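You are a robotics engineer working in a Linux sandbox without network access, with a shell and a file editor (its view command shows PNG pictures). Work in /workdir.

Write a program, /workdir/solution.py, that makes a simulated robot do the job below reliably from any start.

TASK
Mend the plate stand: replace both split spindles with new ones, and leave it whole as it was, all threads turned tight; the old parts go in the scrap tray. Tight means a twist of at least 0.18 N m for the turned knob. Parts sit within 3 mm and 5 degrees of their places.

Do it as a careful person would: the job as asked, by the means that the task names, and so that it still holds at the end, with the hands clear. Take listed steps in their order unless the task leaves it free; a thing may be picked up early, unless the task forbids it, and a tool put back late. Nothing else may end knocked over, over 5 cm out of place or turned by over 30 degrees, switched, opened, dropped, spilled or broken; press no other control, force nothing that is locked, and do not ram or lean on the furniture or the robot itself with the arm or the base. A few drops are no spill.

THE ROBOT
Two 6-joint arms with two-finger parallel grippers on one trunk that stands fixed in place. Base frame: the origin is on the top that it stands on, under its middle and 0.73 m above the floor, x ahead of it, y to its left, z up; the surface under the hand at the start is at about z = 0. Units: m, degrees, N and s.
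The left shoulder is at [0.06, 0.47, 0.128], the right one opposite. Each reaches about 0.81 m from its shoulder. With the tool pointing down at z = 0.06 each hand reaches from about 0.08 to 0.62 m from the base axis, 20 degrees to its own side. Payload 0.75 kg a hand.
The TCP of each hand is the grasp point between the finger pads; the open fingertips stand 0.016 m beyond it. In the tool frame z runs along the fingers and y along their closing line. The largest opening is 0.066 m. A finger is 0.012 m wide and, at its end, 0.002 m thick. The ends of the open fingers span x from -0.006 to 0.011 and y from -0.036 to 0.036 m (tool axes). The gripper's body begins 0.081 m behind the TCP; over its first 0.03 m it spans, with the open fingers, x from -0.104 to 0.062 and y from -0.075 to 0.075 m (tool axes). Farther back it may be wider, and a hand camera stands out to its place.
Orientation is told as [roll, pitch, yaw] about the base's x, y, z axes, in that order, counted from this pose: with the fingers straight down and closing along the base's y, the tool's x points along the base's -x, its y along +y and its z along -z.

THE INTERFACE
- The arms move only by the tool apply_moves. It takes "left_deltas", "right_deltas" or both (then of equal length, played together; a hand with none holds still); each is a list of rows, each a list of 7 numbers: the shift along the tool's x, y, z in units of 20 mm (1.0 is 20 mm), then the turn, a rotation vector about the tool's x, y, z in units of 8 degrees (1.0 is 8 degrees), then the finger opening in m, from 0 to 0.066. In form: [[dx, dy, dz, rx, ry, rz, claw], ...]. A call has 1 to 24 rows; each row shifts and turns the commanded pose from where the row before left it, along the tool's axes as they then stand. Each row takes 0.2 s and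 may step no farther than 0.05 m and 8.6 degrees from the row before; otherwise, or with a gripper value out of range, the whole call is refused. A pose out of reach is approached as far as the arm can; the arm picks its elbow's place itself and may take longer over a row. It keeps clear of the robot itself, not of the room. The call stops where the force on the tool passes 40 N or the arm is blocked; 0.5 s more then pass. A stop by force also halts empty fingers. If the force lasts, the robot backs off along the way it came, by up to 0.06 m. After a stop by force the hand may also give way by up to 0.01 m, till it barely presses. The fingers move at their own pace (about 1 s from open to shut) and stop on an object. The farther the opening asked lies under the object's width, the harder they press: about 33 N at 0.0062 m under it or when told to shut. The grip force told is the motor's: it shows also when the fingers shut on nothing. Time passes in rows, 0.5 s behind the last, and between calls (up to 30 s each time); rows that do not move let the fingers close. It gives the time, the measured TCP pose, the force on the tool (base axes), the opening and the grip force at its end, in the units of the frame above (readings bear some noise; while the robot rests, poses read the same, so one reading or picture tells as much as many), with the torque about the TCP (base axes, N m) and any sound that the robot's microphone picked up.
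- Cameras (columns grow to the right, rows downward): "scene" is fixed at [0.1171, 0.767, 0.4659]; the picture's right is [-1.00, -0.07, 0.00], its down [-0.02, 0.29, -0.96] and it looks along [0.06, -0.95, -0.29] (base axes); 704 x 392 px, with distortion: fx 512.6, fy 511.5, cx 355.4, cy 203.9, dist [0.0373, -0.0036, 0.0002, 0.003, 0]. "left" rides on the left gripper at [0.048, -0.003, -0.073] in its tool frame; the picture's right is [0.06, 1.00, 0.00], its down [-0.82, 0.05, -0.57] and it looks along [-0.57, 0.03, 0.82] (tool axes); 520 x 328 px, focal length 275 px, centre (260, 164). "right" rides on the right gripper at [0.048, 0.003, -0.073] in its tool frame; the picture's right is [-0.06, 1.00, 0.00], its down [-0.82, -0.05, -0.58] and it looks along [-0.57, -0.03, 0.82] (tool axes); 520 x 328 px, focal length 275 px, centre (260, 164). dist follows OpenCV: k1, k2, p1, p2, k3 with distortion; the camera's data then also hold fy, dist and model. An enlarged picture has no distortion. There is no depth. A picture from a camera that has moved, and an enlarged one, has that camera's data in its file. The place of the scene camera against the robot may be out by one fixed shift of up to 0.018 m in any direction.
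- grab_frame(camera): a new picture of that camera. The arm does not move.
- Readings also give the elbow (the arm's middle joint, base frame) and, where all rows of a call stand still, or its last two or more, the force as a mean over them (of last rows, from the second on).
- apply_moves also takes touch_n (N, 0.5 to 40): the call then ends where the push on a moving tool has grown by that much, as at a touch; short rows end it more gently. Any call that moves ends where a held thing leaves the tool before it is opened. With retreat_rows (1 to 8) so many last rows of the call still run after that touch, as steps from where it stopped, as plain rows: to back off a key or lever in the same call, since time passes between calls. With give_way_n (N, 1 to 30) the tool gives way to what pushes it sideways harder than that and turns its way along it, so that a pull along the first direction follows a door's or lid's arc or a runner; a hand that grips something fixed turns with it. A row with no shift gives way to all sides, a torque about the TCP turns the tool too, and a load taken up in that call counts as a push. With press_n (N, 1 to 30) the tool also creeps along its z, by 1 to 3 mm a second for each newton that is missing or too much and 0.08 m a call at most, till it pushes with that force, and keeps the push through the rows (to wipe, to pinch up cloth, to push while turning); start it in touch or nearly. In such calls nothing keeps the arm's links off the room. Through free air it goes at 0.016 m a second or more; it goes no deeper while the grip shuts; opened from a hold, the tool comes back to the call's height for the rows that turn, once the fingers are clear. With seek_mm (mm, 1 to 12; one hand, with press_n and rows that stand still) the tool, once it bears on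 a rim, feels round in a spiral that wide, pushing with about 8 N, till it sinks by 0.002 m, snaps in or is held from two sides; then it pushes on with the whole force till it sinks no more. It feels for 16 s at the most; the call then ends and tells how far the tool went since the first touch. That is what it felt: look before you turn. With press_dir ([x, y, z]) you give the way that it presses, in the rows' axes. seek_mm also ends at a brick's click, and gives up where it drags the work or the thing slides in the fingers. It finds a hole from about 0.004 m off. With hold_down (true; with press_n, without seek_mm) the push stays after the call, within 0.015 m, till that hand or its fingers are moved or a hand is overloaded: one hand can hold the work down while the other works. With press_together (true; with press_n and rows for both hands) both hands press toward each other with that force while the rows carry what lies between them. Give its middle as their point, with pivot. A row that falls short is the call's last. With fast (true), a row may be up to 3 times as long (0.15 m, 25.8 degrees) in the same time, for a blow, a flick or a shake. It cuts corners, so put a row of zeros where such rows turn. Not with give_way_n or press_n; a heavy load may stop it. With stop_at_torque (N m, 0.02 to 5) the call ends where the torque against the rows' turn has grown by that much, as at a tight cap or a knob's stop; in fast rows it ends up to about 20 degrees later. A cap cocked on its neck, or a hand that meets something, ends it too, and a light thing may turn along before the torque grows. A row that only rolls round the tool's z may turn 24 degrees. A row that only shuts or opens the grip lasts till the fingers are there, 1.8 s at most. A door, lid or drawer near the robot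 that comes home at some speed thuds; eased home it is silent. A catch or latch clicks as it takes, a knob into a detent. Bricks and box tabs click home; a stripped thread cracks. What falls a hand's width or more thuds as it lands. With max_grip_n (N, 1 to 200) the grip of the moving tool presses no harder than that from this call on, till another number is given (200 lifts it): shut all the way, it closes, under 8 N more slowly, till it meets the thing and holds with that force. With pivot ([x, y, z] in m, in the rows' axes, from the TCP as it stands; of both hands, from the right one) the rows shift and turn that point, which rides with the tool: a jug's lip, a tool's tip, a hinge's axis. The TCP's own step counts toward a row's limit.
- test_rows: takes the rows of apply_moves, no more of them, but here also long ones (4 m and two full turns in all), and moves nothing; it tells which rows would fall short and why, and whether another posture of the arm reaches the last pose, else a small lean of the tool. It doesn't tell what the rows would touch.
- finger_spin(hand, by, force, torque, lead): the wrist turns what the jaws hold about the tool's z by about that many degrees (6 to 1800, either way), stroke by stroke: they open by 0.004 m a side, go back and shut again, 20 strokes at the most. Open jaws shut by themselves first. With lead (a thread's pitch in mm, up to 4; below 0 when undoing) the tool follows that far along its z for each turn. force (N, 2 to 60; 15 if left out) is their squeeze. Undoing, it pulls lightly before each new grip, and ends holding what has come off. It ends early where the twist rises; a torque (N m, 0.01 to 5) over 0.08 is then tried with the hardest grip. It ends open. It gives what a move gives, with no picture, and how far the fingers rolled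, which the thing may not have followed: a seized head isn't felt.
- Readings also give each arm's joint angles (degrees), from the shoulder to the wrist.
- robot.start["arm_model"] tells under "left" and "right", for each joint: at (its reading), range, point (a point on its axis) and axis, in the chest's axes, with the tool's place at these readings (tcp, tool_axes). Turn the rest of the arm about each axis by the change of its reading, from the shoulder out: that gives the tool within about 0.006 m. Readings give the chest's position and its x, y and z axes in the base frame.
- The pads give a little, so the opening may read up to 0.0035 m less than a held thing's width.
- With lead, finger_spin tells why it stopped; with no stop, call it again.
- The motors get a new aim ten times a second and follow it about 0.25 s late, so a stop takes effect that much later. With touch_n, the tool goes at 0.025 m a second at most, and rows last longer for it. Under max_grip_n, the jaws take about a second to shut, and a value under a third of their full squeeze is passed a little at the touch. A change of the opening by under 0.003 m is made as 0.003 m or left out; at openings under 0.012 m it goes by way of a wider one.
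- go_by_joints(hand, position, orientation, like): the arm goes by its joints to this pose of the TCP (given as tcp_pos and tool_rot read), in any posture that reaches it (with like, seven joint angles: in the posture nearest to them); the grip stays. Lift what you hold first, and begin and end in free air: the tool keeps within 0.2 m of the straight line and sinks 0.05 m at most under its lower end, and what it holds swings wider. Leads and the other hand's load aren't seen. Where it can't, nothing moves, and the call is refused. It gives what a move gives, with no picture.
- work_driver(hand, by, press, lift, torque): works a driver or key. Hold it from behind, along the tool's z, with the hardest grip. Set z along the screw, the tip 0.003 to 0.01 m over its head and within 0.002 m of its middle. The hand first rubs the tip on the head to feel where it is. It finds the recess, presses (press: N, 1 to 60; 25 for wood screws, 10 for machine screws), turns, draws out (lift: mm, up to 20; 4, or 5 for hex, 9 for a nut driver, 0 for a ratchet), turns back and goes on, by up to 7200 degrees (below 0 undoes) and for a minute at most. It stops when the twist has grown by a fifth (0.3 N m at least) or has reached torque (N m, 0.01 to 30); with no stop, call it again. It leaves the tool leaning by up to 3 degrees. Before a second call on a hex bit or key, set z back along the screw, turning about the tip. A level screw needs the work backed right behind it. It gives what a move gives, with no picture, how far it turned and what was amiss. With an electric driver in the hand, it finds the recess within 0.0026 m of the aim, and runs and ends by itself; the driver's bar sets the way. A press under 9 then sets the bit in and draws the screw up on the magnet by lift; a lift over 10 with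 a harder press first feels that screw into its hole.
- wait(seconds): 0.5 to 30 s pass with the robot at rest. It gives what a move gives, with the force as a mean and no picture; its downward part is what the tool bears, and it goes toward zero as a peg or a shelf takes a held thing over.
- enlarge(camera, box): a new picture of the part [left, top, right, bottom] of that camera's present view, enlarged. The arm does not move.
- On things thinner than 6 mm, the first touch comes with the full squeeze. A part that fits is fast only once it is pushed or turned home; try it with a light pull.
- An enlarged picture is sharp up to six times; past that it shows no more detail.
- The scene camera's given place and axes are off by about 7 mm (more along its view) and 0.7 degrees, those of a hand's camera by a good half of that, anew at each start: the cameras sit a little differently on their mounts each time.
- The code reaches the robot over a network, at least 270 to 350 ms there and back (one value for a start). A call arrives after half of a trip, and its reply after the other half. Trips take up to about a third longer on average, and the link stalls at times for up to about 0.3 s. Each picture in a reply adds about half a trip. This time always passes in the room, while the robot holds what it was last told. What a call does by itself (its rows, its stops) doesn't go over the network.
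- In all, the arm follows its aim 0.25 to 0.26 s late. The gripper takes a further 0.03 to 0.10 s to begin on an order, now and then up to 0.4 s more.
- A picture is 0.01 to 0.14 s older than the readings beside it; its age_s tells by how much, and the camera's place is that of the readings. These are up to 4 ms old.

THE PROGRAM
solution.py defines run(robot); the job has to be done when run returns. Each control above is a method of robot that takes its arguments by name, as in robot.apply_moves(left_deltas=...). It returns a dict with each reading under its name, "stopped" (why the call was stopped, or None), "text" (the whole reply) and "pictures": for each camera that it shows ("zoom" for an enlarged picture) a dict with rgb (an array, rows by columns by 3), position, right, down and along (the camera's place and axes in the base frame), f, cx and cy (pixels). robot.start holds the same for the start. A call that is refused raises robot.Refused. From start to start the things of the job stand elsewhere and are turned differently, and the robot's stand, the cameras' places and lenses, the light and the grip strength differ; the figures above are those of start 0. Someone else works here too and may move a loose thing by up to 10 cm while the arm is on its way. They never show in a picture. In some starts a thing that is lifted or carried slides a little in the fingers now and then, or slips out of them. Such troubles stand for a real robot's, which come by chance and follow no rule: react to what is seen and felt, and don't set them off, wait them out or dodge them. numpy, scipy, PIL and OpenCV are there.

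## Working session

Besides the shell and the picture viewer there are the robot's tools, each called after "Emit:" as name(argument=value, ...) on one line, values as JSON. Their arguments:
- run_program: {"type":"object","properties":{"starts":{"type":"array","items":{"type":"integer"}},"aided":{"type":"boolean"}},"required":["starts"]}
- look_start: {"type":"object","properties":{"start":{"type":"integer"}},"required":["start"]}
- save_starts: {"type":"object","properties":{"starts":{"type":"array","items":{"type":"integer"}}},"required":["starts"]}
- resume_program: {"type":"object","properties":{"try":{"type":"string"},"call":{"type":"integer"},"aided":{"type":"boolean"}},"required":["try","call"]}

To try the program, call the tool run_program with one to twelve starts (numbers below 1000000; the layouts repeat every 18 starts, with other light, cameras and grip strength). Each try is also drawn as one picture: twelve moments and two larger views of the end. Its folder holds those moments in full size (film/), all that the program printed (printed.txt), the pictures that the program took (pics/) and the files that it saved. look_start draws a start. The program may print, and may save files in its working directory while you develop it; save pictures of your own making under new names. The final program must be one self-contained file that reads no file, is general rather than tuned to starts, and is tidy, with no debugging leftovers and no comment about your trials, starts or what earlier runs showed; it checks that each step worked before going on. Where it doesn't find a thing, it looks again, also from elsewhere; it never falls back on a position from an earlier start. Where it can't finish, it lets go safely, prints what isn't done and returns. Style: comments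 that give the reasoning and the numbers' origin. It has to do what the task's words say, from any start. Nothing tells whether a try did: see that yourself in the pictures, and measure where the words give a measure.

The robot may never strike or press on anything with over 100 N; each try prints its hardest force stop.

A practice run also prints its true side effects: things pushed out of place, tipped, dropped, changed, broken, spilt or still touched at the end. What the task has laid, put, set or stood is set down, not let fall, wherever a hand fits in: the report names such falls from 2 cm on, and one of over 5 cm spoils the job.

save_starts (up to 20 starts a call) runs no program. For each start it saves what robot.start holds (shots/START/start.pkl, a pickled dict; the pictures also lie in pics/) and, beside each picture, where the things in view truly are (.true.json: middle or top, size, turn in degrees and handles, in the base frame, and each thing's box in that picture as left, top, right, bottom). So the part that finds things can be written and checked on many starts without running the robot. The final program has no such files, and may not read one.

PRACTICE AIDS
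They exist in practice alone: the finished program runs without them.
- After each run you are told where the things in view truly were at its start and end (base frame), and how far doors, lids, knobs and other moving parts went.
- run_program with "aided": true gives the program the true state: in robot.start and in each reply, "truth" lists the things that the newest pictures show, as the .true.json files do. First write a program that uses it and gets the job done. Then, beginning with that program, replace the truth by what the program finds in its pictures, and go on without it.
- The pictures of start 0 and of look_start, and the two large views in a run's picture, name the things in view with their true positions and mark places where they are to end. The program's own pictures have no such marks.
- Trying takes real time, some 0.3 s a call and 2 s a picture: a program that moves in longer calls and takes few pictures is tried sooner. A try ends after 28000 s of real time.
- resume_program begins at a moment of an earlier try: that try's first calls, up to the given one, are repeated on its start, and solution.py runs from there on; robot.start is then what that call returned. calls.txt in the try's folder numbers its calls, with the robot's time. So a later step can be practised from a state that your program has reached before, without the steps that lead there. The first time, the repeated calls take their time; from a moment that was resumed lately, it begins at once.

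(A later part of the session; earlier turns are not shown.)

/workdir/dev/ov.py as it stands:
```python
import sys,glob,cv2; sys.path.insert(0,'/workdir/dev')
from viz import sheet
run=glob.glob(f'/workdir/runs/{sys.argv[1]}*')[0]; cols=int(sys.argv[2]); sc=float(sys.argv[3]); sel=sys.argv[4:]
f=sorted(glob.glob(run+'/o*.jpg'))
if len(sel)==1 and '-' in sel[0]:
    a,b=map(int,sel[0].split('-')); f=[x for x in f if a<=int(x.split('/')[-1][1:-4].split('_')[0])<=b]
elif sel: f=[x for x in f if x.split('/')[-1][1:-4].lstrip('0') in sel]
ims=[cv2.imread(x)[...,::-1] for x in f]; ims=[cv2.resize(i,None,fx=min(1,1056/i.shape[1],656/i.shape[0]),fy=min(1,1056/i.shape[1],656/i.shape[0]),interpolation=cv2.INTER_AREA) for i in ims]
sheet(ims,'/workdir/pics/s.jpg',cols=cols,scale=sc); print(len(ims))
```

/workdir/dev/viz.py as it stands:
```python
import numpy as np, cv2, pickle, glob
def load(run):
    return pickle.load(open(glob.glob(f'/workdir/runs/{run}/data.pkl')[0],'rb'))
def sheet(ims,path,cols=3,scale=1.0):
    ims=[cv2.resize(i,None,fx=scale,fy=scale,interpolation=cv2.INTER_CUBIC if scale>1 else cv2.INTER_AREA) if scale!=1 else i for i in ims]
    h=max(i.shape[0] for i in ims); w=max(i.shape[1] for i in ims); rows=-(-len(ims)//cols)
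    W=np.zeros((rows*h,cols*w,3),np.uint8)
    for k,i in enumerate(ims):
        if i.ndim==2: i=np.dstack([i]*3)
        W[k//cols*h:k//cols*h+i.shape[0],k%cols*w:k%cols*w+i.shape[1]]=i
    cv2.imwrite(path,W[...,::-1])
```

Emit:
run_program(starts=[600,606,608,612,613,614,615,616,617,618,619,620], aided=true)

```text
start 600: the program ran to its end; ended at 1257 s after 623 calls; force stops 0; side effects: none; picture: runs/050_start600/film.png
truly, at the start (base frame, m): plate stand middle [0.293, -0.034, 0.094], turned -78.0 degrees; top rail middle [0.249, -0.043, 0.166], turned -78.0 degrees; spindle middle [0.166, 0.201, 0.082], turned -111.0 degrees; spindle middle [0.244, -0.02, 0.096], turned -78.0 degrees; spindle middle [0.215, 0.182, 0.082], turned -11.0 degrees; spindle middle [0.263, -0.112, 0.096], turned -78.0 degrees; turned knob middle [0.225, 0.072, 0.193], turned -78.0 degrees; turned knob middle [0.273, -0.159, 0.193], turned -78.0 degrees; split spindle middle [0.235, 0.026, 0.096], turned -78.0 degrees; split spindle middle [0.254, -0.066, 0.096], turned -78.0 degrees; scrap tray top [0.26, -0.255, 0.004], turned -90.0 degrees; spindle block middle [0.191, 0.192, 0.011], turned -111.0 degrees; scrap tray middle [0.26, -0.255, 0.015], turned -90.0 degrees; plate stand leaflet middle [0.592, 0.015, 0.133], turned -91.0 degrees
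truly, at the end (base frame, m): plate stand middle [0.289, -0.031, 0.094], turned -79.0 degrees; top rail middle [0.245, -0.039, 0.166], turned -79.0 degrees; spindle middle [0.249, -0.062, 0.096], turned 89.0 degrees; spindle middle [0.241, -0.016, 0.096], turned -79.0 degrees; spindle middle [0.232, 0.03, 0.096], turned 20.0 degrees; spindle middle [0.259, -0.109, 0.096], turned -79.0 degrees; turned knob middle [0.223, 0.076, 0.193], turned 146.0 degrees; turned knob middle [0.268, -0.155, 0.193], turned -44.0 degrees; split spindle middle [0.261, -0.278, 0.011], turned -91.0 degrees; split spindle middle [0.258, -0.238, 0.011], turned -97.0 degrees; scrap tray top [0.26, -0.255, 0.004], turned -90.0 degrees; scrap tray middle [0.26, -0.255, 0.015], turned -90.0 degrees; spindle block middle [0.191, 0.192, 0.011], turned -111.0 degrees
623 calls 1256 s; cpu 148 ['#274 no free way for the right arm']

start 606: the program ran to its end; ended at 1285 s after 631 calls; force stops 0; side effects: none; picture: runs/050_start606/film.png
truly, at the start (base frame, m): plate stand middle [0.209, -0.023, 0.094], turned -84.0 degrees; top rail middle [0.164, -0.028, 0.166], turned -84.0 degrees; spindle middle [0.247, 0.166, 0.082], turned -91.0 degrees; spindle middle [0.161, -0.004, 0.096], turned -84.0 degrees; spindle middle [0.299, 0.165, 0.082], turned 9.0 degrees; spindle middle [0.172, -0.098, 0.096], turned -84.0 degrees; turned knob middle [0.151, 0.089, 0.193], turned -84.0 degrees; turned knob middle [0.177, -0.145, 0.193], turned -84.0 degrees; split spindle middle [0.156, 0.042, 0.096], turned -84.0 degrees; split spindle middle [0.166, -0.051, 0.096], turned -84.0 degrees; scrap tray top [0.26, -0.255, 0.004], turned -90.0 degrees; spindle block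 middle [0.273, 0.166, 0.011], turned -91.0 degrees; scrap tray middle [0.26, -0.255, 0.015], turned -90.0 degrees; plate stand leaflet middle [0.54, -0.087, 0.133], turned -111.0 degrees
truly, at the end (base frame, m): plate stand middle [0.214, -0.023, 0.094], turned -86.0 degrees; top rail middle [0.169, -0.025, 0.166], turned -86.0 degrees; spindle middle [0.171, -0.049, 0.096], turned -116.0 degrees; spindle middle [0.168, -0.002, 0.096], turned -86.0 degrees; spindle middle [0.165, 0.044, 0.096], turned -8.0 degrees; spindle middle [0.174, -0.096, 0.096], turned -86.0 degrees; turned knob middle [0.162, 0.092, 0.193], turned -148.0 degrees; turned knob middle [0.331, -0.318, 0.014], turned -92.0 degrees; split spindle middle [0.253, -0.243, 0.01], turned 87.0 degrees; split spindle middle [0.258, -0.282, 0.011], turned -84.0 degrees; scrap tray top [0.26, -0.255, 0.004], turned -90.0 degrees; scrap tray middle [0.26, -0.255, 0.015], turned -90.0 degrees; spindle block middle [0.272, 0.167, 0.011], turned -92.0 degrees
FAILED 11 screw_on Trouble('no hand can take the knob where it has to go')
631 calls 1285 s; cpu 218 ['#365 the top rail slipped out of the right hand', '#583 the knob slipped out of the right hand', '#630 no hand can take the knob where it has to go', '#631 no hand can take the knob where it has to go', '#631 no hand can take the knob where it has to go', '#631 no hand can take the knob where it has to go', '#631 no hand can take the knob where it has to go']

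start 608: the program ran to its end; ended at 1619 s after 802 calls; force stops 0; side effects: none; picture: runs/050_start608/film.png
truly, at the start (base frame, m): plate stand middle [0.246, -0.075, 0.094], turned -139.0 degrees; top rail middle [0.217, -0.041, 0.166], turned -139.0 degrees; spindle middle [0.313, 0.133, 0.082], turned -97.0 degrees; spindle middle [0.234, -0.025, 0.096], turned -139.0 degrees; spindle middle [0.365, 0.127, 0.082], turned 3.0 degrees; spindle middle [0.163, -0.087, 0.096], turned -139.0 degrees; turned knob middle [0.306, 0.036, 0.193], turned -139.0 degrees; turned knob middle [0.127, -0.118, 0.193], turned -139.0 degrees; split spindle middle [0.27, 0.005, 0.096], turned -139.0 degrees; split spindle middle [0.199, -0.056, 0.096], turned -139.0 degrees; scrap tray top [0.31, -0.305, 0.004], turned -90.0 degrees; scrap tray middle [0.31, -0.305, 0.015], turned -90.0 degrees; spindle block middle [0.339, 0.13, 0.011], turned -97.0 degrees
truly, at the end (base frame, m): plate stand middle [0.224, -0.061, 0.094], turned -138.0 degrees; top rail middle [0.193, -0.028, 0.166], turned -138.0 degrees; spindle middle [0.176, -0.043, 0.096], turned -46.0 degrees; spindle middle [0.211, -0.011, 0.096], turned -144.0 degrees; spindle middle [0.246, 0.02, 0.096], turned -2.0 degrees; spindle middle [0.142, -0.074, 0.096], turned -156.0 degrees; turned knob middle [0.281, 0.052, 0.193], turned 154.0 degrees; turned knob middle [0.106, -0.106, 0.193], turned 41.0 degrees; split spindle middle [0.305, -0.302, 0.01], turned 80.0 degrees; split spindle middle [0.311, -0.333, 0.011], turned -86.0 degrees; scrap tray top [0.31, -0.305, 0.004], turned -90.0 degrees; scrap tray middle [0.31, -0.305, 0.015], turned -90.0 degrees; spindle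 block middle [0.338, 0.131, 0.011], turned -96.0 degrees
802 calls 1619 s; cpu 171 ['#391 the top rail slipped out of the left hand', '#719 the knob is not where it was']

start 612: the program ran to its end; ended at 1017 s after 460 calls; force stops 0; side effects: none; picture: runs/050_start612/film.png
truly, at the start (base frame, m): plate stand middle [0.367, -0.047, 0.094], turned -90.0 degrees; top rail middle [0.322, -0.047, 0.166], turned -90.0 degrees; spindle middle [0.107, 0.15, 0.082], turned -118.0 degrees; spindle middle [0.322, -0.024, 0.096], turned -90.0 degrees; spindle middle [0.153, 0.126, 0.082], turned -18.0 degrees; spindle middle [0.322, -0.118, 0.096], turned -90.0 degrees; turned knob middle [0.322, 0.071, 0.193], turned -90.0 degrees; turned knob middle [0.322, -0.165, 0.193], turned -90.0 degrees; split spindle middle [0.322, 0.023, 0.096], turned -90.0 degrees; split spindle middle [0.322, -0.071, 0.096], turned -90.0 degrees; scrap tray top [0.26, -0.255, 0.004], turned -90.0 degrees; spindle block middle [0.13, 0.138, 0.011], turned -118.0 degrees; scrap tray middle [0.26, -0.255, 0.015], turned -90.0 degrees; plate stand leaflet middle [0.577, 0.017, 0.133], turned -93.0 degrees
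truly, at the end (base frame, m): plate stand middle [0.367, -0.047, 0.094], turned -90.0 degrees; top rail middle [0.323, -0.048, 0.166], turned -90.0 degrees; spindle middle [0.322, 0.023, 0.096], turned -75.0 degrees; spindle middle [0.322, -0.024, 0.096], turned -90.0 degrees; spindle middle [0.323, -0.071, 0.096], turned -132.0 degrees; spindle middle [0.323, -0.118, 0.096], turned -90.0 degrees; turned knob middle [0.252, 0.079, 0.014], turned 150.0 degrees; turned knob middle [0.199, -0.121, 0.017], turned 84.0 degrees; split spindle middle [0.257, -0.247, 0.011], turned -99.0 degrees; split spindle middle [0.257, -0.279, 0.011], turned -90.0 degrees; scrap tray top [0.26, -0.255, 0.004], turned -90.0 degrees; scrap tray middle [0.26, -0.255, 0.015], turned -90.0 degrees
FAILED 10 screw_on Trouble('no hand can take the knob where it has to go')
460 calls 1017 s; cpu 227 ['#430 the knob slipped out of the left hand', '#459 no hand can take the knob where it has to go', '#460 no hand can take the knob where it has to go', '#460 no hand can take the knob where it has to go', '#460 no hand can take the knob where it has to go', '#460 no hand can take the knob where it has to go']

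start 613: the program ran to its end; ended at 1485 s after 790 calls; force stops 0; side effects: none; picture: runs/050_start613/film.png
truly, at the start (base frame, m): plate stand middle [0.205, -0.039, 0.094], turned -61.0 degrees; top rail middle [0.165, -0.06, 0.166], turned -61.0 degrees; spindle middle [0.231, 0.182, 0.082], turned -87.0 degrees; spindle middle [0.154, -0.04, 0.096], turned -61.0 degrees; spindle middle [0.283, 0.185, 0.082], turned 13.0 degrees; spindle middle [0.2, -0.122, 0.096], turned -61.0 degrees; turned knob middle [0.108, 0.043, 0.193], turned -61.0 degrees; turned knob middle [0.223, -0.164, 0.193], turned -61.0 degrees; split spindle middle [0.131, 0.001, 0.096], turned -61.0 degrees; split spindle middle [0.177, -0.081, 0.096], turned -61.0 degrees; spindle block middle [0.257, 0.184, 0.011], turned -87.0 degrees; plate stand leaflet middle [0.501, -0.002, 0.133], turned -98.0 degrees; scrap tray middle [0.16, -0.255, 0.015], turned -90.0 degrees
truly, at the end (base frame, m): plate stand middle [0.203, -0.035, 0.094], turned -66.0 degrees; top rail middle [0.161, -0.053, 0.166], turned -66.0 degrees; spindle middle [0.133, 0.011, 0.096], turned 76.0 degrees; spindle middle [0.152, -0.032, 0.096], turned -66.0 degrees; spindle middle [0.171, -0.074, 0.096], turned -174.0 degrees; spindle middle [0.19, -0.118, 0.096], turned -66.0 degrees; turned knob middle [0.114, 0.055, 0.193], turned 94.0 degrees; turned knob middle [0.209, -0.161, 0.193], turned 24.0 degrees; split spindle middle [0.161, -0.245, 0.01], turned 82.0 degrees; split spindle middle [0.162, -0.285, 0.01], turned -87.0 degrees; scrap tray top [0.16, -0.255, 0.004], turned -90.0 degrees; scrap tray middle [0.16, -0.255, 0.015], turned -90.0 degrees; spindle block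 middle [0.256, 0.184, 0.011], turned -87.0 degrees
790 calls 1485 s; cpu 164 ['#109 the knob slipped out of the left hand', '#613 the knob slipped out of the right hand']

start 614: the program ran to its end; ended at 990 s after 471 calls; force stops 0; side effects: none; picture: runs/050_start614/film.png
truly, at the start (base frame, m): plate stand middle [0.256, -0.042, 0.094], turned -100.0 degrees; top rail middle [0.212, -0.034, 0.166], turned -100.0 degrees; spindle middle [0.001, 0.142, 0.082], turned -81.0 degrees; spindle middle [0.216, -0.011, 0.096], turned -100.0 degrees; spindle middle [0.052, 0.149, 0.082], turned 19.0 degrees; spindle middle [0.2, -0.104, 0.096], turned -100.0 degrees; turned knob middle [0.232, 0.082, 0.193], turned -100.0 degrees; turned knob middle [0.192, -0.15, 0.193], turned -100.0 degrees; split spindle middle [0.224, 0.035, 0.096], turned -100.0 degrees; split spindle middle [0.208, -0.057, 0.096], turned -100.0 degrees; scrap tray top [0.16, -0.255, 0.004], turned -90.0 degrees; plate stand leaflet middle [0.485, -0.08, 0.133], turned -88.0 degrees; scrap tray middle [0.16, -0.255, 0.015], turned -90.0 degrees; spindle block middle [0.027, 0.145, 0.011], turned -81.0 degrees
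truly, at the end (base frame, m): plate stand middle [0.256, -0.04, 0.094], turned -98.0 degrees; top rail middle [0.373, 0.17, 0.013], turned 90.0 degrees; spindle middle [0.221, 0.036, 0.096], turned -102.0 degrees; spindle middle [0.215, -0.01, 0.096], turned -98.0 degrees; spindle middle [0.208, -0.057, 0.096], turned 94.0 degrees; spindle middle [0.201, -0.103, 0.096], turned -98.0 degrees; turned knob middle [0.28, 0.196, 0.017], turned 84.0 degrees; turned knob middle [0.31, -0.374, 0.017], turned 14.0 degrees; split spindle middle [0.152, -0.262, 0.011], turned 93.0 degrees; split spindle middle [0.157, -0.23, 0.011], turned 94.0 degrees; scrap tray top [0.16, -0.255, 0.004], turned -90.0 degrees; scrap tray middle [0.16, -0.255, 0.015], turned -90.0 degrees
FAILED 9 replace_rail Trouble('the fingers missed the top rail')
471 calls 989 s; cpu 130 ['#380 the top rail slipped out of the left hand', '#413 the fingers missed the top rail', '#429 the fingers missed the top rail', '#442 the fingers missed the top rail', '#456 the fingers missed the top rail', '#468 the fingers missed the top rail']

start 615: the program ran to its end; ended at 1490 s after 777 calls; force stops 0; side effects: none; picture: runs/050_start615/film.png
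truly, at the start (base frame, m): plate stand middle [0.179, -0.099, 0.094], turned -86.0 degrees; top rail middle [0.134, -0.102, 0.166], turned -86.0 degrees; spindle middle [0.229, 0.129, 0.082], turned -77.0 degrees; spindle middle [0.133, -0.079, 0.096], turned -86.0 degrees; spindle middle [0.279, 0.14, 0.082], turned 23.0 degrees; spindle middle [0.139, -0.173, 0.096], turned -86.0 degrees; turned knob middle [0.126, 0.015, 0.193], turned -86.0 degrees; turned knob middle [0.143, -0.22, 0.193], turned -86.0 degrees; split spindle middle [0.129, -0.032, 0.096], turned -86.0 degrees; split spindle middle [0.136, -0.126, 0.096], turned -86.0 degrees; scrap tray top [0.21, -0.305, 0.004], turned -90.0 degrees; plate stand leaflet middle [0.478, -0.163, 0.133], turned -75.0 degrees; scrap tray middle [0.21, -0.305, 0.015], turned -90.0 degrees
truly, at the end (base frame, m): plate stand middle [0.176, -0.092, 0.094], turned -87.0 degrees; top rail middle [0.131, -0.094, 0.166], turned -87.0 degrees; spindle middle [0.127, -0.025, 0.096], turned -95.0 degrees; spindle middle [0.13, -0.072, 0.096], turned -87.0 degrees; spindle middle [0.132, -0.118, 0.096], turned 109.0 degrees; spindle middle [0.135, -0.166, 0.096], turned -87.0 degrees; turned knob middle [0.124, 0.023, 0.193], turned -148.0 degrees; turned knob middle [0.138, -0.213, 0.193], turned 107.0 degrees; split spindle middle [0.206, -0.306, 0.011], turned 99.0 degrees; split spindle middle [0.195, -0.334, 0.011], turned 86.0 degrees; scrap tray top [0.21, -0.305, 0.004], turned -90.0 degrees; scrap tray middle [0.21, -0.305, 0.015], turned -90.0 degrees; plate stand leaflet middle [0.478, -0.163, 0.133], turned -75.0 degrees; spindle block middle [0.252, 0.134, 0.011], turned -79.0 degrees
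777 calls 1490 s; cpu 177 ['#625 no hand can take the knob where it has to go']

start 616: the program ran to its end; ended at 2325 s after 1011 calls; force stops 0; side effects: scrap tray was pushed out of place; picture: runs/050_start616/film.png
truly, at the start (base frame, m): plate stand middle [0.358, -0.033, 0.094], turned -80.0 degrees; top rail middle [0.313, -0.041, 0.166], turned -80.0 degrees; spindle middle [0.142, 0.185, 0.082], turned -112.0 degrees; spindle middle [0.309, -0.017, 0.096], turned -80.0 degrees; spindle middle [0.191, 0.165, 0.082], turned -12.0 degrees; spindle middle [0.326, -0.11, 0.096], turned -80.0 degrees; turned knob middle [0.293, 0.076, 0.193], turned -80.0 degrees; turned knob middle [0.334, -0.157, 0.193], turned -80.0 degrees; split spindle middle [0.301, 0.029, 0.096], turned -80.0 degrees; split spindle middle [0.317, -0.064, 0.096], turned -80.0 degrees; scrap tray top [0.26, -0.255, 0.004], turned -90.0 degrees; spindle block middle [0.166, 0.175, 0.011], turned -112.0 degrees; scrap tray middle [0.26, -0.255, 0.015], turned -90.0 degrees; plate stand leaflet middle [0.599, 0.036, 0.133], turned -82.0 degrees
truly, at the end (base frame, m): plate stand middle [0.356, -0.31, 0.094], turned 169.0 degrees; top rail middle [0.365, -0.267, 0.166], turned 169.0 degrees; spindle middle [0.434, -0.28, 0.096], turned -142.0 degrees; spindle middle [0.387, -0.271, 0.096], turned -175.0 degrees; spindle middle [0.341, -0.262, 0.096], turned -25.0 degrees; spindle middle [0.295, -0.253, 0.096], turned 177.0 degrees; turned knob middle [0.481, -0.289, 0.193], turned -153.0 degrees; turned knob middle [0.249, -0.244, 0.193], turned 169.0 degrees; split spindle middle [0.468, -0.148, 0.01], turned -108.0 degrees; split spindle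 middle [0.455, -0.169, 0.011], turned 61.0 degrees; scrap tray top [0.462, -0.152, 0.004], turned 63.0 degrees; spindle block middle [0.166, 0.174, 0.011], turned -113.0 degrees
1011 calls 2325 s; cpu 394 ['#124 the knob is not where it was', '#201 the knob is not where it was', '#278 the plate stand is not where it was', '#410 a knob stays out of reach', '#429 the knob is not where it was', '#882 the knob is not where it was']

start 617: the program ran to its end; ended at 1425 s after 704 calls; force stops 0; side effects: none; picture: runs/050_start617/film.png
truly, at the start (base frame, m): plate stand middle [0.266, 0.159, 0.094], turned 113.0 degrees; top rail middle [0.308, 0.177, 0.166], turned 113.0 degrees; spindle middle [0.151, -0.084, 0.082], turned 66.0 degrees; spindle middle [0.317, 0.155, 0.096], turned 113.0 degrees; spindle middle [0.103, -0.063, 0.082], turned 166.0 degrees; spindle middle [0.28, 0.241, 0.096], turned 113.0 degrees; turned knob middle [0.355, 0.068, 0.193], turned 113.0 degrees; turned knob middle [0.261, 0.285, 0.193], turned 113.0 degrees; split spindle middle [0.336, 0.112, 0.096], turned 113.0 degrees; split spindle middle [0.298, 0.198, 0.096], turned 113.0 degrees; scrap tray middle [0.053, 0.198, 0.015], turned 4.0 degrees
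truly, at the end (base frame, m): plate stand middle [0.264, 0.173, 0.094], turned 115.0 degrees; top rail middle [0.304, 0.191, 0.166], turned 115.0 degrees; spindle middle [0.334, 0.128, 0.096], turned 125.0 degrees; spindle middle [0.314, 0.171, 0.096], turned 115.0 degrees; spindle middle [0.295, 0.214, 0.096], turned -43.0 degrees; spindle middle [0.275, 0.256, 0.096], turned 116.0 degrees; turned knob middle [0.354, 0.085, 0.193], turned -146.0 degrees; turned knob middle [0.255, 0.299, 0.193], turned 20.0 degrees; split spindle middle [0.021, 0.2, 0.011], turned -177.0 degrees; split spindle middle [0.08, 0.196, 0.01], turned -3.0 degrees; scrap tray top [0.053, 0.198, 0.004], turned 4.0 degrees
704 calls 1424 s; cpu 182

start 618: the program ran to its end; ended at 1475 s after 732 calls; force stops 0; side effects: none; picture: runs/050_start618/film.png
truly, at the start (base frame, m): plate stand middle [0.293, -0.034, 0.094], turned -78.0 degrees; top rail middle [0.249, -0.043, 0.166], turned -78.0 degrees; spindle middle [0.166, 0.201, 0.082], turned -111.0 degrees; spindle middle [0.244, -0.02, 0.096], turned -78.0 degrees; spindle middle [0.215, 0.182, 0.082], turned -11.0 degrees; spindle middle [0.263, -0.112, 0.096], turned -78.0 degrees; turned knob middle [0.225, 0.072, 0.193], turned -78.0 degrees; turned knob middle [0.273, -0.159, 0.193], turned -78.0 degrees; split spindle middle [0.235, 0.026, 0.096], turned -78.0 degrees; split spindle middle [0.254, -0.066, 0.096], turned -78.0 degrees; scrap tray top [0.26, -0.255, 0.004], turned -90.0 degrees; spindle block middle [0.191, 0.192, 0.011], turned -111.0 degrees; scrap tray middle [0.26, -0.255, 0.015], turned -90.0 degrees; plate stand leaflet middle [0.592, 0.015, 0.133], turned -91.0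 degrees
truly, at the end (base frame, m): plate stand middle [0.302, -0.037, 0.094], turned -85.0 degrees; top rail middle [0.257, -0.041, 0.166], turned -86.0 degrees; spindle middle [0.259, -0.064, 0.096], turned -64.0 degrees; spindle middle [0.255, -0.017, 0.096], turned -86.0 degrees; spindle middle [0.251, 0.03, 0.096], turned -132.0 degrees; spindle middle [0.263, -0.111, 0.096], turned -86.0 degrees; turned knob middle [0.247, 0.077, 0.193], turned -175.0 degrees; turned knob middle [0.266, -0.159, 0.193], turned -81.0 degrees; split spindle middle [0.26, -0.276, 0.011], turned -90.0 degrees; split spindle middle [0.257, -0.255, 0.011], turned 86.0 degrees; scrap tray top [0.26, -0.255, 0.004], turned -90.0 degrees; scrap tray middle [0.26, -0.255, 0.015], turned -90.0 degrees; spindle block middle [0.191, 0.191, 0.011], turned -111.0 degrees
732 calls 1474 s; cpu 175 ['#393 the top rail is not where it was']

start 619: the program ran to its end; ended at 1384 s after 681 calls; force stops 0; side effects: none; picture: runs/050_start619/film.png
truly, at the start (base frame, m): plate stand middle [0.311, -0.025, 0.094], turned -89.0 degrees; top rail middle [0.266, -0.026, 0.166], turned -89.0 degrees; spindle middle [0.11, 0.06, 0.082], turned -79.0 degrees; spindle middle [0.265, -0.002, 0.096], turned -89.0 degrees; spindle middle [0.161, 0.07, 0.082], turned 21.0 degrees; spindle middle [0.267, -0.096, 0.096], turned -89.0 degrees; turned knob middle [0.264, 0.092, 0.193], turned -89.0 degrees; turned knob middle [0.267, -0.144, 0.193], turned -89.0 degrees; split spindle middle [0.265, 0.045, 0.096], turned -89.0 degrees; split spindle middle [0.266, -0.049, 0.096], turned -89.0 degrees; scrap tray top [0.26, -0.255, 0.004], turned -90.0 degrees;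 plate stand leaflet middle [0.515, 0.064, 0.133], turned -86.0 degrees; spindle block middle [0.136, 0.065, 0.011], turned -79.0 degrees; scrap tray middle [0.26, -0.255, 0.015], turned -90.0 degrees
truly, at the end (base frame, m): plate stand middle [0.307, -0.026, 0.094], turned -89.0 degrees; top rail middle [0.263, -0.026, 0.166], turned -89.0 degrees; spindle middle [0.263, -0.05, 0.096], turned 23.0 degrees; spindle middle [0.262, -0.003, 0.096], turned -89.0 degrees; spindle middle [0.261, 0.044, 0.096], turned 110.0 degrees; spindle middle [0.263, -0.097, 0.096], turned -89.0 degrees; turned knob middle [0.26, 0.092, 0.193], turned -151.0 degrees; turned knob middle [0.264, -0.144, 0.193], turned 60.0 degrees; split spindle middle [0.265, -0.254, 0.01], turned -99.0 degrees; split spindle middle [0.262, -0.283, 0.011], turned 94.0 degrees; scrap tray top [0.26, -0.255, 0.004], turned -90.0 degrees; scrap tray middle [0.26, -0.255, 0.015], turned -90.0 degrees
681 calls 1384 s; cpu 152 ['#555 the knob is not where it was']

start 620: the program ran to its end; ended at 1325 s after 664 calls; force stops 0; side effects: none; picture: runs/050_start620/film.png
truly, at the start (base frame, m): plate stand middle [0.338, -0.038, 0.094], turned -81.0 degrees; top rail middle [0.293, -0.045, 0.166], turned -81.0 degrees; spindle middle [0.122, 0.076, 0.082], turned -118.0 degrees; spindle middle [0.29, -0.022, 0.096], turned -81.0 degrees; spindle middle [0.168, 0.052, 0.082], turned -18.0 degrees; spindle middle [0.304, -0.115, 0.096], turned -81.0 degrees; turned knob middle [0.275, 0.072, 0.193], turned -81.0 degrees; turned knob middle [0.311, -0.161, 0.193], turned -81.0 degrees; split spindle middle [0.282, 0.025, 0.096], turned -81.0 degrees; split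 spindle middle [0.297, -0.068, 0.096], turned -81.0 degrees; scrap tray top [0.26, -0.255, 0.004], turned -90.0 degrees; scrap tray middle [0.26, -0.255, 0.015], turned -90.0 degrees; plate stand leaflet middle [0.563, -0.13, 0.133], turned -89.0 degrees; spindle block middle [0.145, 0.064, 0.011], turned -118.0 degrees
truly, at the end (base frame, m): plate stand middle [0.339, -0.038, 0.094], turned -83.0 degrees; top rail middle [0.295, -0.044, 0.166], turned -83.0 degrees; spindle middle [0.297, -0.067, 0.096], turned -83.0 degrees; spindle middle [0.291, -0.021, 0.096], turned -83.0 degrees; spindle middle [0.286, 0.026, 0.096], turned 22.0 degrees; spindle middle [0.303, -0.114, 0.096], turned -83.0 degrees; turned knob middle [0.28, 0.073, 0.193], turned -172.0 degrees; turned knob middle [0.308, -0.161, 0.193], turned -40.0 degrees; split spindle middle [0.266, -0.24, 0.011], turned 81.0 degrees; split spindle middle [0.259, -0.268, 0.011], turned 84.0 degrees; scrap tray top [0.26, -0.255, 0.004], turned -90.0 degrees; scrap tray middle [0.26, -0.255, 0.015], turned -90.0 degrees
664 calls 1325 s; cpu 160
```

```bash
cd /workdir; grep -v '^ *File\|^Traceback\|^    ' runs/050_start616/log.txt | head -150 | cut -c1-180
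```

```text
#0 calibrated left False [ 44.42   0.5  -58.41]
#0 calibrated right True [ 42.57   9.   -59.85]
#0 reconsider plate stand True [0.55 0.16 0.1 ] 0.311
#0 STEP find the stand, the new spindles and the scrap tray
#6 calibrated left False [ 48.14  -2.46 -66.83]
#6 reconsider plate stand True [0.55 0.55 0.54 0.55 0.33 0.23] 0.012
#6 reconsider scrap tray True [0.25 0.07 0.01] 0.387
#6 reconsider spindle block True [0.61 0.6  0.1 ] 0.235
#6 reconsider leaflet True [0.07 0.03 0.01] 0.619
#7 reconsider scrap tray True [0.44 0.33 0.28] 0.367
#7 reconsider spindle block True [0.47 0.47 0.47 0.48 0.47 0.21] 0.009
#7 reconsider leaflet True [0.65 0.21 0.08] 0.643
#14 reconsider scrap tray True [0.62 0.62 0.61 0.62 0.59 0.58] 0.016
#14 reconsider spindle block False [0.36 0.37 0.23 0.22 0.15 0.07] 0.0
#14 reconsider leaflet True [0.71 0.71 0.71 0.15 0.03 0.02] 0.006
#21 calibrated left True [ 48.21  -2.42 -66.67]
#27 DID 0 check_found 105  stand 2/-0 | p tray 3/0 |  block 2/-0 | eaflet 2/0
#27 STEP unscrew the first knob
#45 regrip 1.289 [ 0.02  1.   -1.05] 0.08
#50 regrip 2.215 [ 0.29  1.14 -1.4 ] 0.08
#57 regrip 2.999 [ 0.53 -1.08 -0.51] 0.05
#64 regrip 3.795 [1.28 0.89 0.1 ] 0.06
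#70 regrip 4.503 [ 1.08 -0.42  0.79] 0.09
#76 regrip 5.212 [ 0.69 -0.49  0.87] 0.05
#81 regrip 6.081 [ 0.48 -0.07  1.36] 0.07
#86 regrip 6.564 [ 0.93 -0.78  1.62] 0.09
#92 regrip 6.491 [ 0.22 -0.81  1.98] 0.08
#107 DID 1 unscrew 160  stand 4/-0 | knob 5/9 | p tray 2/-0 |  block 3/-0 | eaflet 4/0
#107 STEP unscrew the second knob
#124 reconsider plate stand False [0.13 0.12 0.02 0.09 0.08 0.06] 0.015
#124 reconsider scrap tray False [0.31 0.27 0.12 0.04 0.09 0.05] 0.218
#124 TROUBLE unscrew the knob is not where it was
core.Trouble: the knob is not where it was
#132 reconsider plate stand True [0.21 0.02 0.01 0.   0.01 0.01] 0.169
#132 reconsider scrap tray True [ 0.74  0.45  0.11  0.07 -0.02 -0.04] 0.211
#132 reconsider leaflet False [0.63 0.35 0.22] 0.04
#133 reconsider plate stand True [0.04 0.03 0.04 0.02 0.03 0.02] 0.034
#133 reconsider leaflet True [0.68 0.67 0.67 0.4  0.27 0.1 ] 0.005
#138 reconsider plate stand True [0.01 0.01 0.   0.02 0.01 0.01] 0.026
#138 reconsider scrap tray True [0.42 0.41 0.17 0.1  0.1  0.07] 0.01
#143 reconsider plate stand True [0.08 0.05 0.02 0.01 0.01 0.01] 0.158
#148 reconsider plate stand True [0.17 0.13 0.04 0.01 0.01 0.  ] 0.167
#148 reconsider scrap tray False [0.32 0.37 0.33 0.33 0.22 0.1 ] 0.001
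#154 reconsider plate stand True [0.04 0.02 0.02 0.01 0.03 0.01] 0.176
#155 reconsider plate stand True [0.05 0.04 0.03 0.05 0.04 0.02] 0.035
#162 reconsider plate stand True [0.05 0.02 0.02 0.02 0.03 0.02] 0.221
#162 reconsider scrap tray False [0.12 0.08 0.07 0.04 0.03 0.02] 0.001
#169 reconsider plate stand True [0.06 0.04 0.02 0.02 0.03 0.03] 0.233
#169 reconsider scrap tray True [ 0.81  0.81  0.8   0.77  0.07 -0.01] 0.001
#175 reconsider plate stand True [0.17 0.01 0.01 0.01 0.02 0.02] 0.166
#180 reconsider plate stand True [ 0.07  0.04  0.02  0.01  0.01 -0.01] 0.174
#181 reconsider plate stand True [0.06 0.03 0.03 0.03 0.05 0.03] 0.216
#186 reconsider plate stand True [0.01 0.01 0.   0.   0.   0.  ] 0.015
#186 reconsider spindle block False [0.34 0.36 0.35 0.2  0.14 0.11] 0.0
#191 reconsider plate stand True [0.21 0.04 0.04 0.01 0.01 0.01] 0.231
#197 reconsider plate stand True [0.03 0.02 0.02 0.02 0.01 0.  ] 0.012
#197 reconsider scrap tray False [0.26 0.3  0.3  0.04 0.03 0.  ] 0.001
#201 reconsider plate stand True [0.11 0.09 0.04 0.04 0.02 0.02] 0.018
#201 reconsider scrap tray False [0.36 0.41 0.39 0.34 0.1  0.02] 0.001
#201 TROUBLE unscrew the knob is not where it was
core.Trouble: the knob is not where it was
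#208 reconsider plate stand True [0.01 0.01 0.01 0.03 0.02 0.01] 0.005
#209 reconsider plate stand True [0.05 0.04 0.03 0.04 0.02 0.01] 0.011
#216 reconsider plate stand True [0.14 0.01 0.01 0.01 0.01 0.01] 0.125
#221 reconsider plate stand True [0.05 0.05 0.03 0.02 0.01 0.01] 0.004
#226 reconsider plate stand True [0.43 0.27 0.06 0.03 0.02 0.02] 0.164
#232 reconsider plate stand True [0.3  0.3  0.3  0.09 0.01 0.01] 0.003
#233 reconsider plate stand True [0.24 0.24 0.24 0.07 0.05 0.04] 0.003
#233 reconsider scrap tray False [0.28 0.34 0.32 0.21 0.21 0.19] 0.0
#239 reconsider plate stand True [0.29 0.29 0.29 0.02 0.02 0.01] 0.006
#244 reconsider plate stand True [0.31 0.31 0.31 0.05 0.03 0.03] 0.004
#249 reconsider plate stand True [0.27 0.27 0.27 0.01 0.01 0.01] 0.005
#249 reconsider scrap tray False [ 0.35  0.28  0.3   0.27  0.02 -0.01] 0.003
#255 reconsider plate stand True [0.3  0.29 0.29 0.08 0.06 0.03] 0.005
#256 reconsider plate stand True [0.24 0.24 0.23 0.06 0.04 0.02] 0.004
#256 reconsider scrap tray False [0.31 0.31 0.32 0.17 0.22 0.13] 0.002
#262 reconsider plate stand True [0.22 0.21 0.21 0.02 0.02 0.01] 0.003
#262 reconsider scrap tray False [0.42 0.41 0.21] 0.002
#267 reconsider plate stand True [0.29 0.29 0.29 0.03 0.03 0.01] 0.005
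#272 reconsider plate stand True [0.28 0.27 0.26 0.04 0.03 0.03] 0.005
#272 slide -0.013 -0.011 -6.242 0.173 0.038
#278 reconsider plate stand True [0.22 0.21 0.21 0.03 0.01 0.01] 0.002
#278 TROUBLE unscrew the plate stand is not where it was
core.Trouble: the plate stand is not where it was
#287 reconsider plate stand True [0.17 0.17 0.17 0.05 0.03 0.  ] 0.006
#288 reconsider plate stand True [0.24 0.24 0.24 0.06 0.03 0.01] 0.004
#288 reconsider scrap tray False [0.31 0.27 0.21 0.22 0.17 0.09] 0.0
#296 reconsider plate stand True [0.25 0.25 0.25 0.06 0.03 0.02] 0.002
#303 reconsider plate stand True [0.38 0.3  0.3  0.3  0.05 0.03] 0.135
#309 reconsider plate stand True [0.18 0.18 0.18 0.14 0.08 0.01] 0.002
#314 reconsider plate stand True [0.29 0.29 0.29 0.05 0.04 0.03] 0.005
#315 reconsider plate stand True [0.24 0.24 0.23 0.06 0.06 0.01] 0.004
#315 reconsider scrap tray False [0.35 0.3  0.2  0.21 0.17 0.11] 0.0
#320 reconsider plate stand True [0.23 0.21 0.2  0.17 0.17 0.16] 0.087
#326 reconsider plate stand True [0.55 0.25 0.25 0.24 0.21 0.04] 0.136
#333 reconsider plate stand True [0.43 0.43 0.43 0.17 0.02 0.01] 0.001
#333 slide -0.016 -0.02 -11.428 0.058 0.058
#353 reconsider plate stand False [0.39 0.39 0.38 0.06 0.03 0.03] 0.01
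#353 slide -0.007 -0.0 -1.465 0.015 0.015
#372 reconsider plate stand False [0.4  0.41 0.4 ] 0.005
#372 slide -0.003 -0.002 -1.554 0.008 0.008
#391 slide -0.002 -0.002 -0.215 0.006 0.006
#410 reconsider plate stand False [0.39 0.39 0.39 0.05 0.04 0.02] 0.003
#410 TROUBLE unscrew a knob stays out of reach
core.Trouble: a knob stays out of reach
#416 reconsider scrap tray False [0.36 0.27 0.25 0.19 0.19 0.04] 0.001
#429 reconsider plate stand False [0.48 0.02 0.07 0.04 0.04 0.06] 0.066
#429 TROUBLE unscrew the knob is not where it was
core.Trouble: the knob is not where it was
#430 UNLEARN
#435 calibrated left True [ 48.08  -2.57 -66.95]
#435 reconsider plate stand True [0.46 0.46 0.46 0.47 0.07 0.05] 0.012
#435 reconsider knob True [0.39 0.41 0.39 0.38 0.38 0.37] 0.006
#435 reconsider scrap tray True [0.68 0.67 0.62 0.63 0.48 0.1 ] 0.005
#435 reconsider spindle block True [0.65 0.65 0.64 0.57 0.24 0.19] 0.009
#435 reconsider leaflet True [0.05] 0.121
#436 reconsider knob True [0.57 0.57 0.54 0.55 0.54 0.54] 0.002
#436 reconsider leaflet True [0.65 0.65 0.65 0.65 0.64 0.12] 0.005
#441 calibrated right True [ 46.88   4.74 -72.01]
#468 regrip 2.478 [-1.07  0.33  1.54] 0.08
#475 regrip 3.232 [-1.31  0.38  1.21] 0.07
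#482 regrip 4.074 [-1.52 -0.07  0.41] 0.06
#488 regrip 4.796 [-0.41  0.93  1.14] 0.06
#494 regrip 5.449 [-0.4   0.21  1.43] 0.09
#499 regrip 6.142 [-0.14  0.41  1.64] 0.06
#504 regrip 6.549 [0.54 0.69 1.96] 0.07
#512 regrip 6.617 [-0.19  0.27  0.51] 0.08
#517 regrip 6.426 [0.78 1.01 1.14] 0.08
#532 reconsider scrap tray False [0.4  0.43 0.39] 0.0
#532 DID 2 unscrew 1100  stand 6/1 | knob 6/9 | knob 5/32 | p tray 7/-0 |  block 7/-0 | eaflet 9/-1
#532 STEP lift the top rail off
#555 DID 3 put_aside 50  stand 7/0 | p rail 5/0 | knob 6/9 | knob 6/31 | p tray 7/-0 |  block 7/0 | eaflet 9/-0
#555 STEP tell the split spindles from the sound ones
#555 DID 4 find_split 0  stand 7/0 | p rail 5/0 | knob 6/9 | knob 6/31 | p tray 7/-0 |  block 7/0 | eaflet 9/-0
#555 STEP lay the first split spindle in the scrap tray
#579 cover 1.0 14.545
#579 DID 5 scrap 61  stand 6/0 | p rail 5/0 | knob 6/9 | knob 6/32 | p tray 8/-0 |  block 7/-0 | eaflet 9/-0
#579 STEP lay the second split spindle in the scrap tray
#601 cover 1.0 28.455
#601 DID 6 scrap 51  stand 6/0 | p rail 5/0 | knob 6/9 | knob 6/32 | p tray 8/-0 |  block 6/-0 | eaflet 8/-0
#601 STEP put the first new spindle in
#619 vantage 200 3.518 [ 0.6  -0.72 -0.34] 0.73
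#623 side 0.57
#628 land 0 [ 0.34 -0.18 16.2 ] [-0.52 -0.5  12.42]
#629 down [ 0.24 -0.37  7.42]
#631 side 0.603
#632 seen [ 0.42 -0.5   6.67]
#635 side 0.563
#636 push [ 0.36 -0.48  0.39] False
#638 DID 7 insert 66  stand 5/1 | p rail 6/0 | knob 6/9 | knob 6/32 | p tray 6/-0 |  block 6/1 | eaflet 8/-0
```

```bash
cd /workdir; python3 dev/ov.py 050_start616 4 0.6 90-215
```

```text
25
```

View /workdir/pics/s.jpg

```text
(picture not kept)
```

```bash
cd /workdir; ls; ls runs | tail -15; wc -l dev/src/*.py; cat solution.py
```

```text
dev
pics
runs
shots
solution.py
start0
049_start609
049_start610
049_start611
050_start600
050_start606
050_start608
050_start612
050_start613
050_start614
050_start615
050_start616
050_start617
050_start618
050_start619
050_start620
   164 dev/src/a_geometry.py
   123 dev/src/b_filter.py
   164 dev/src/c_shapes.py
   332 dev/src/d_vision.py
   299 dev/src/e_arm.py
   341 dev/src/f_world.py
   644 dev/src/g_job.py
  2067 total
import sys; sys.path.insert(0,'/workdir/dev')
import live
PLANS={606:{11:0.2},612:{10:0.25},613:{1:0.8,11:0.25},614:{9:0.3}}
RELAY={608:{11:25},615:{10:10,11:40},616:{10:40,11:25}}
UNLEARN={617:[3],618:[7]}
def run(robot):
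    n=live.number(); live.inject(PLANS.get(n,{})); live.force_relay(RELAY.get(n,{})); live.force_unlearn(UNLEARN.get(n,[])); live.full(robot)
```

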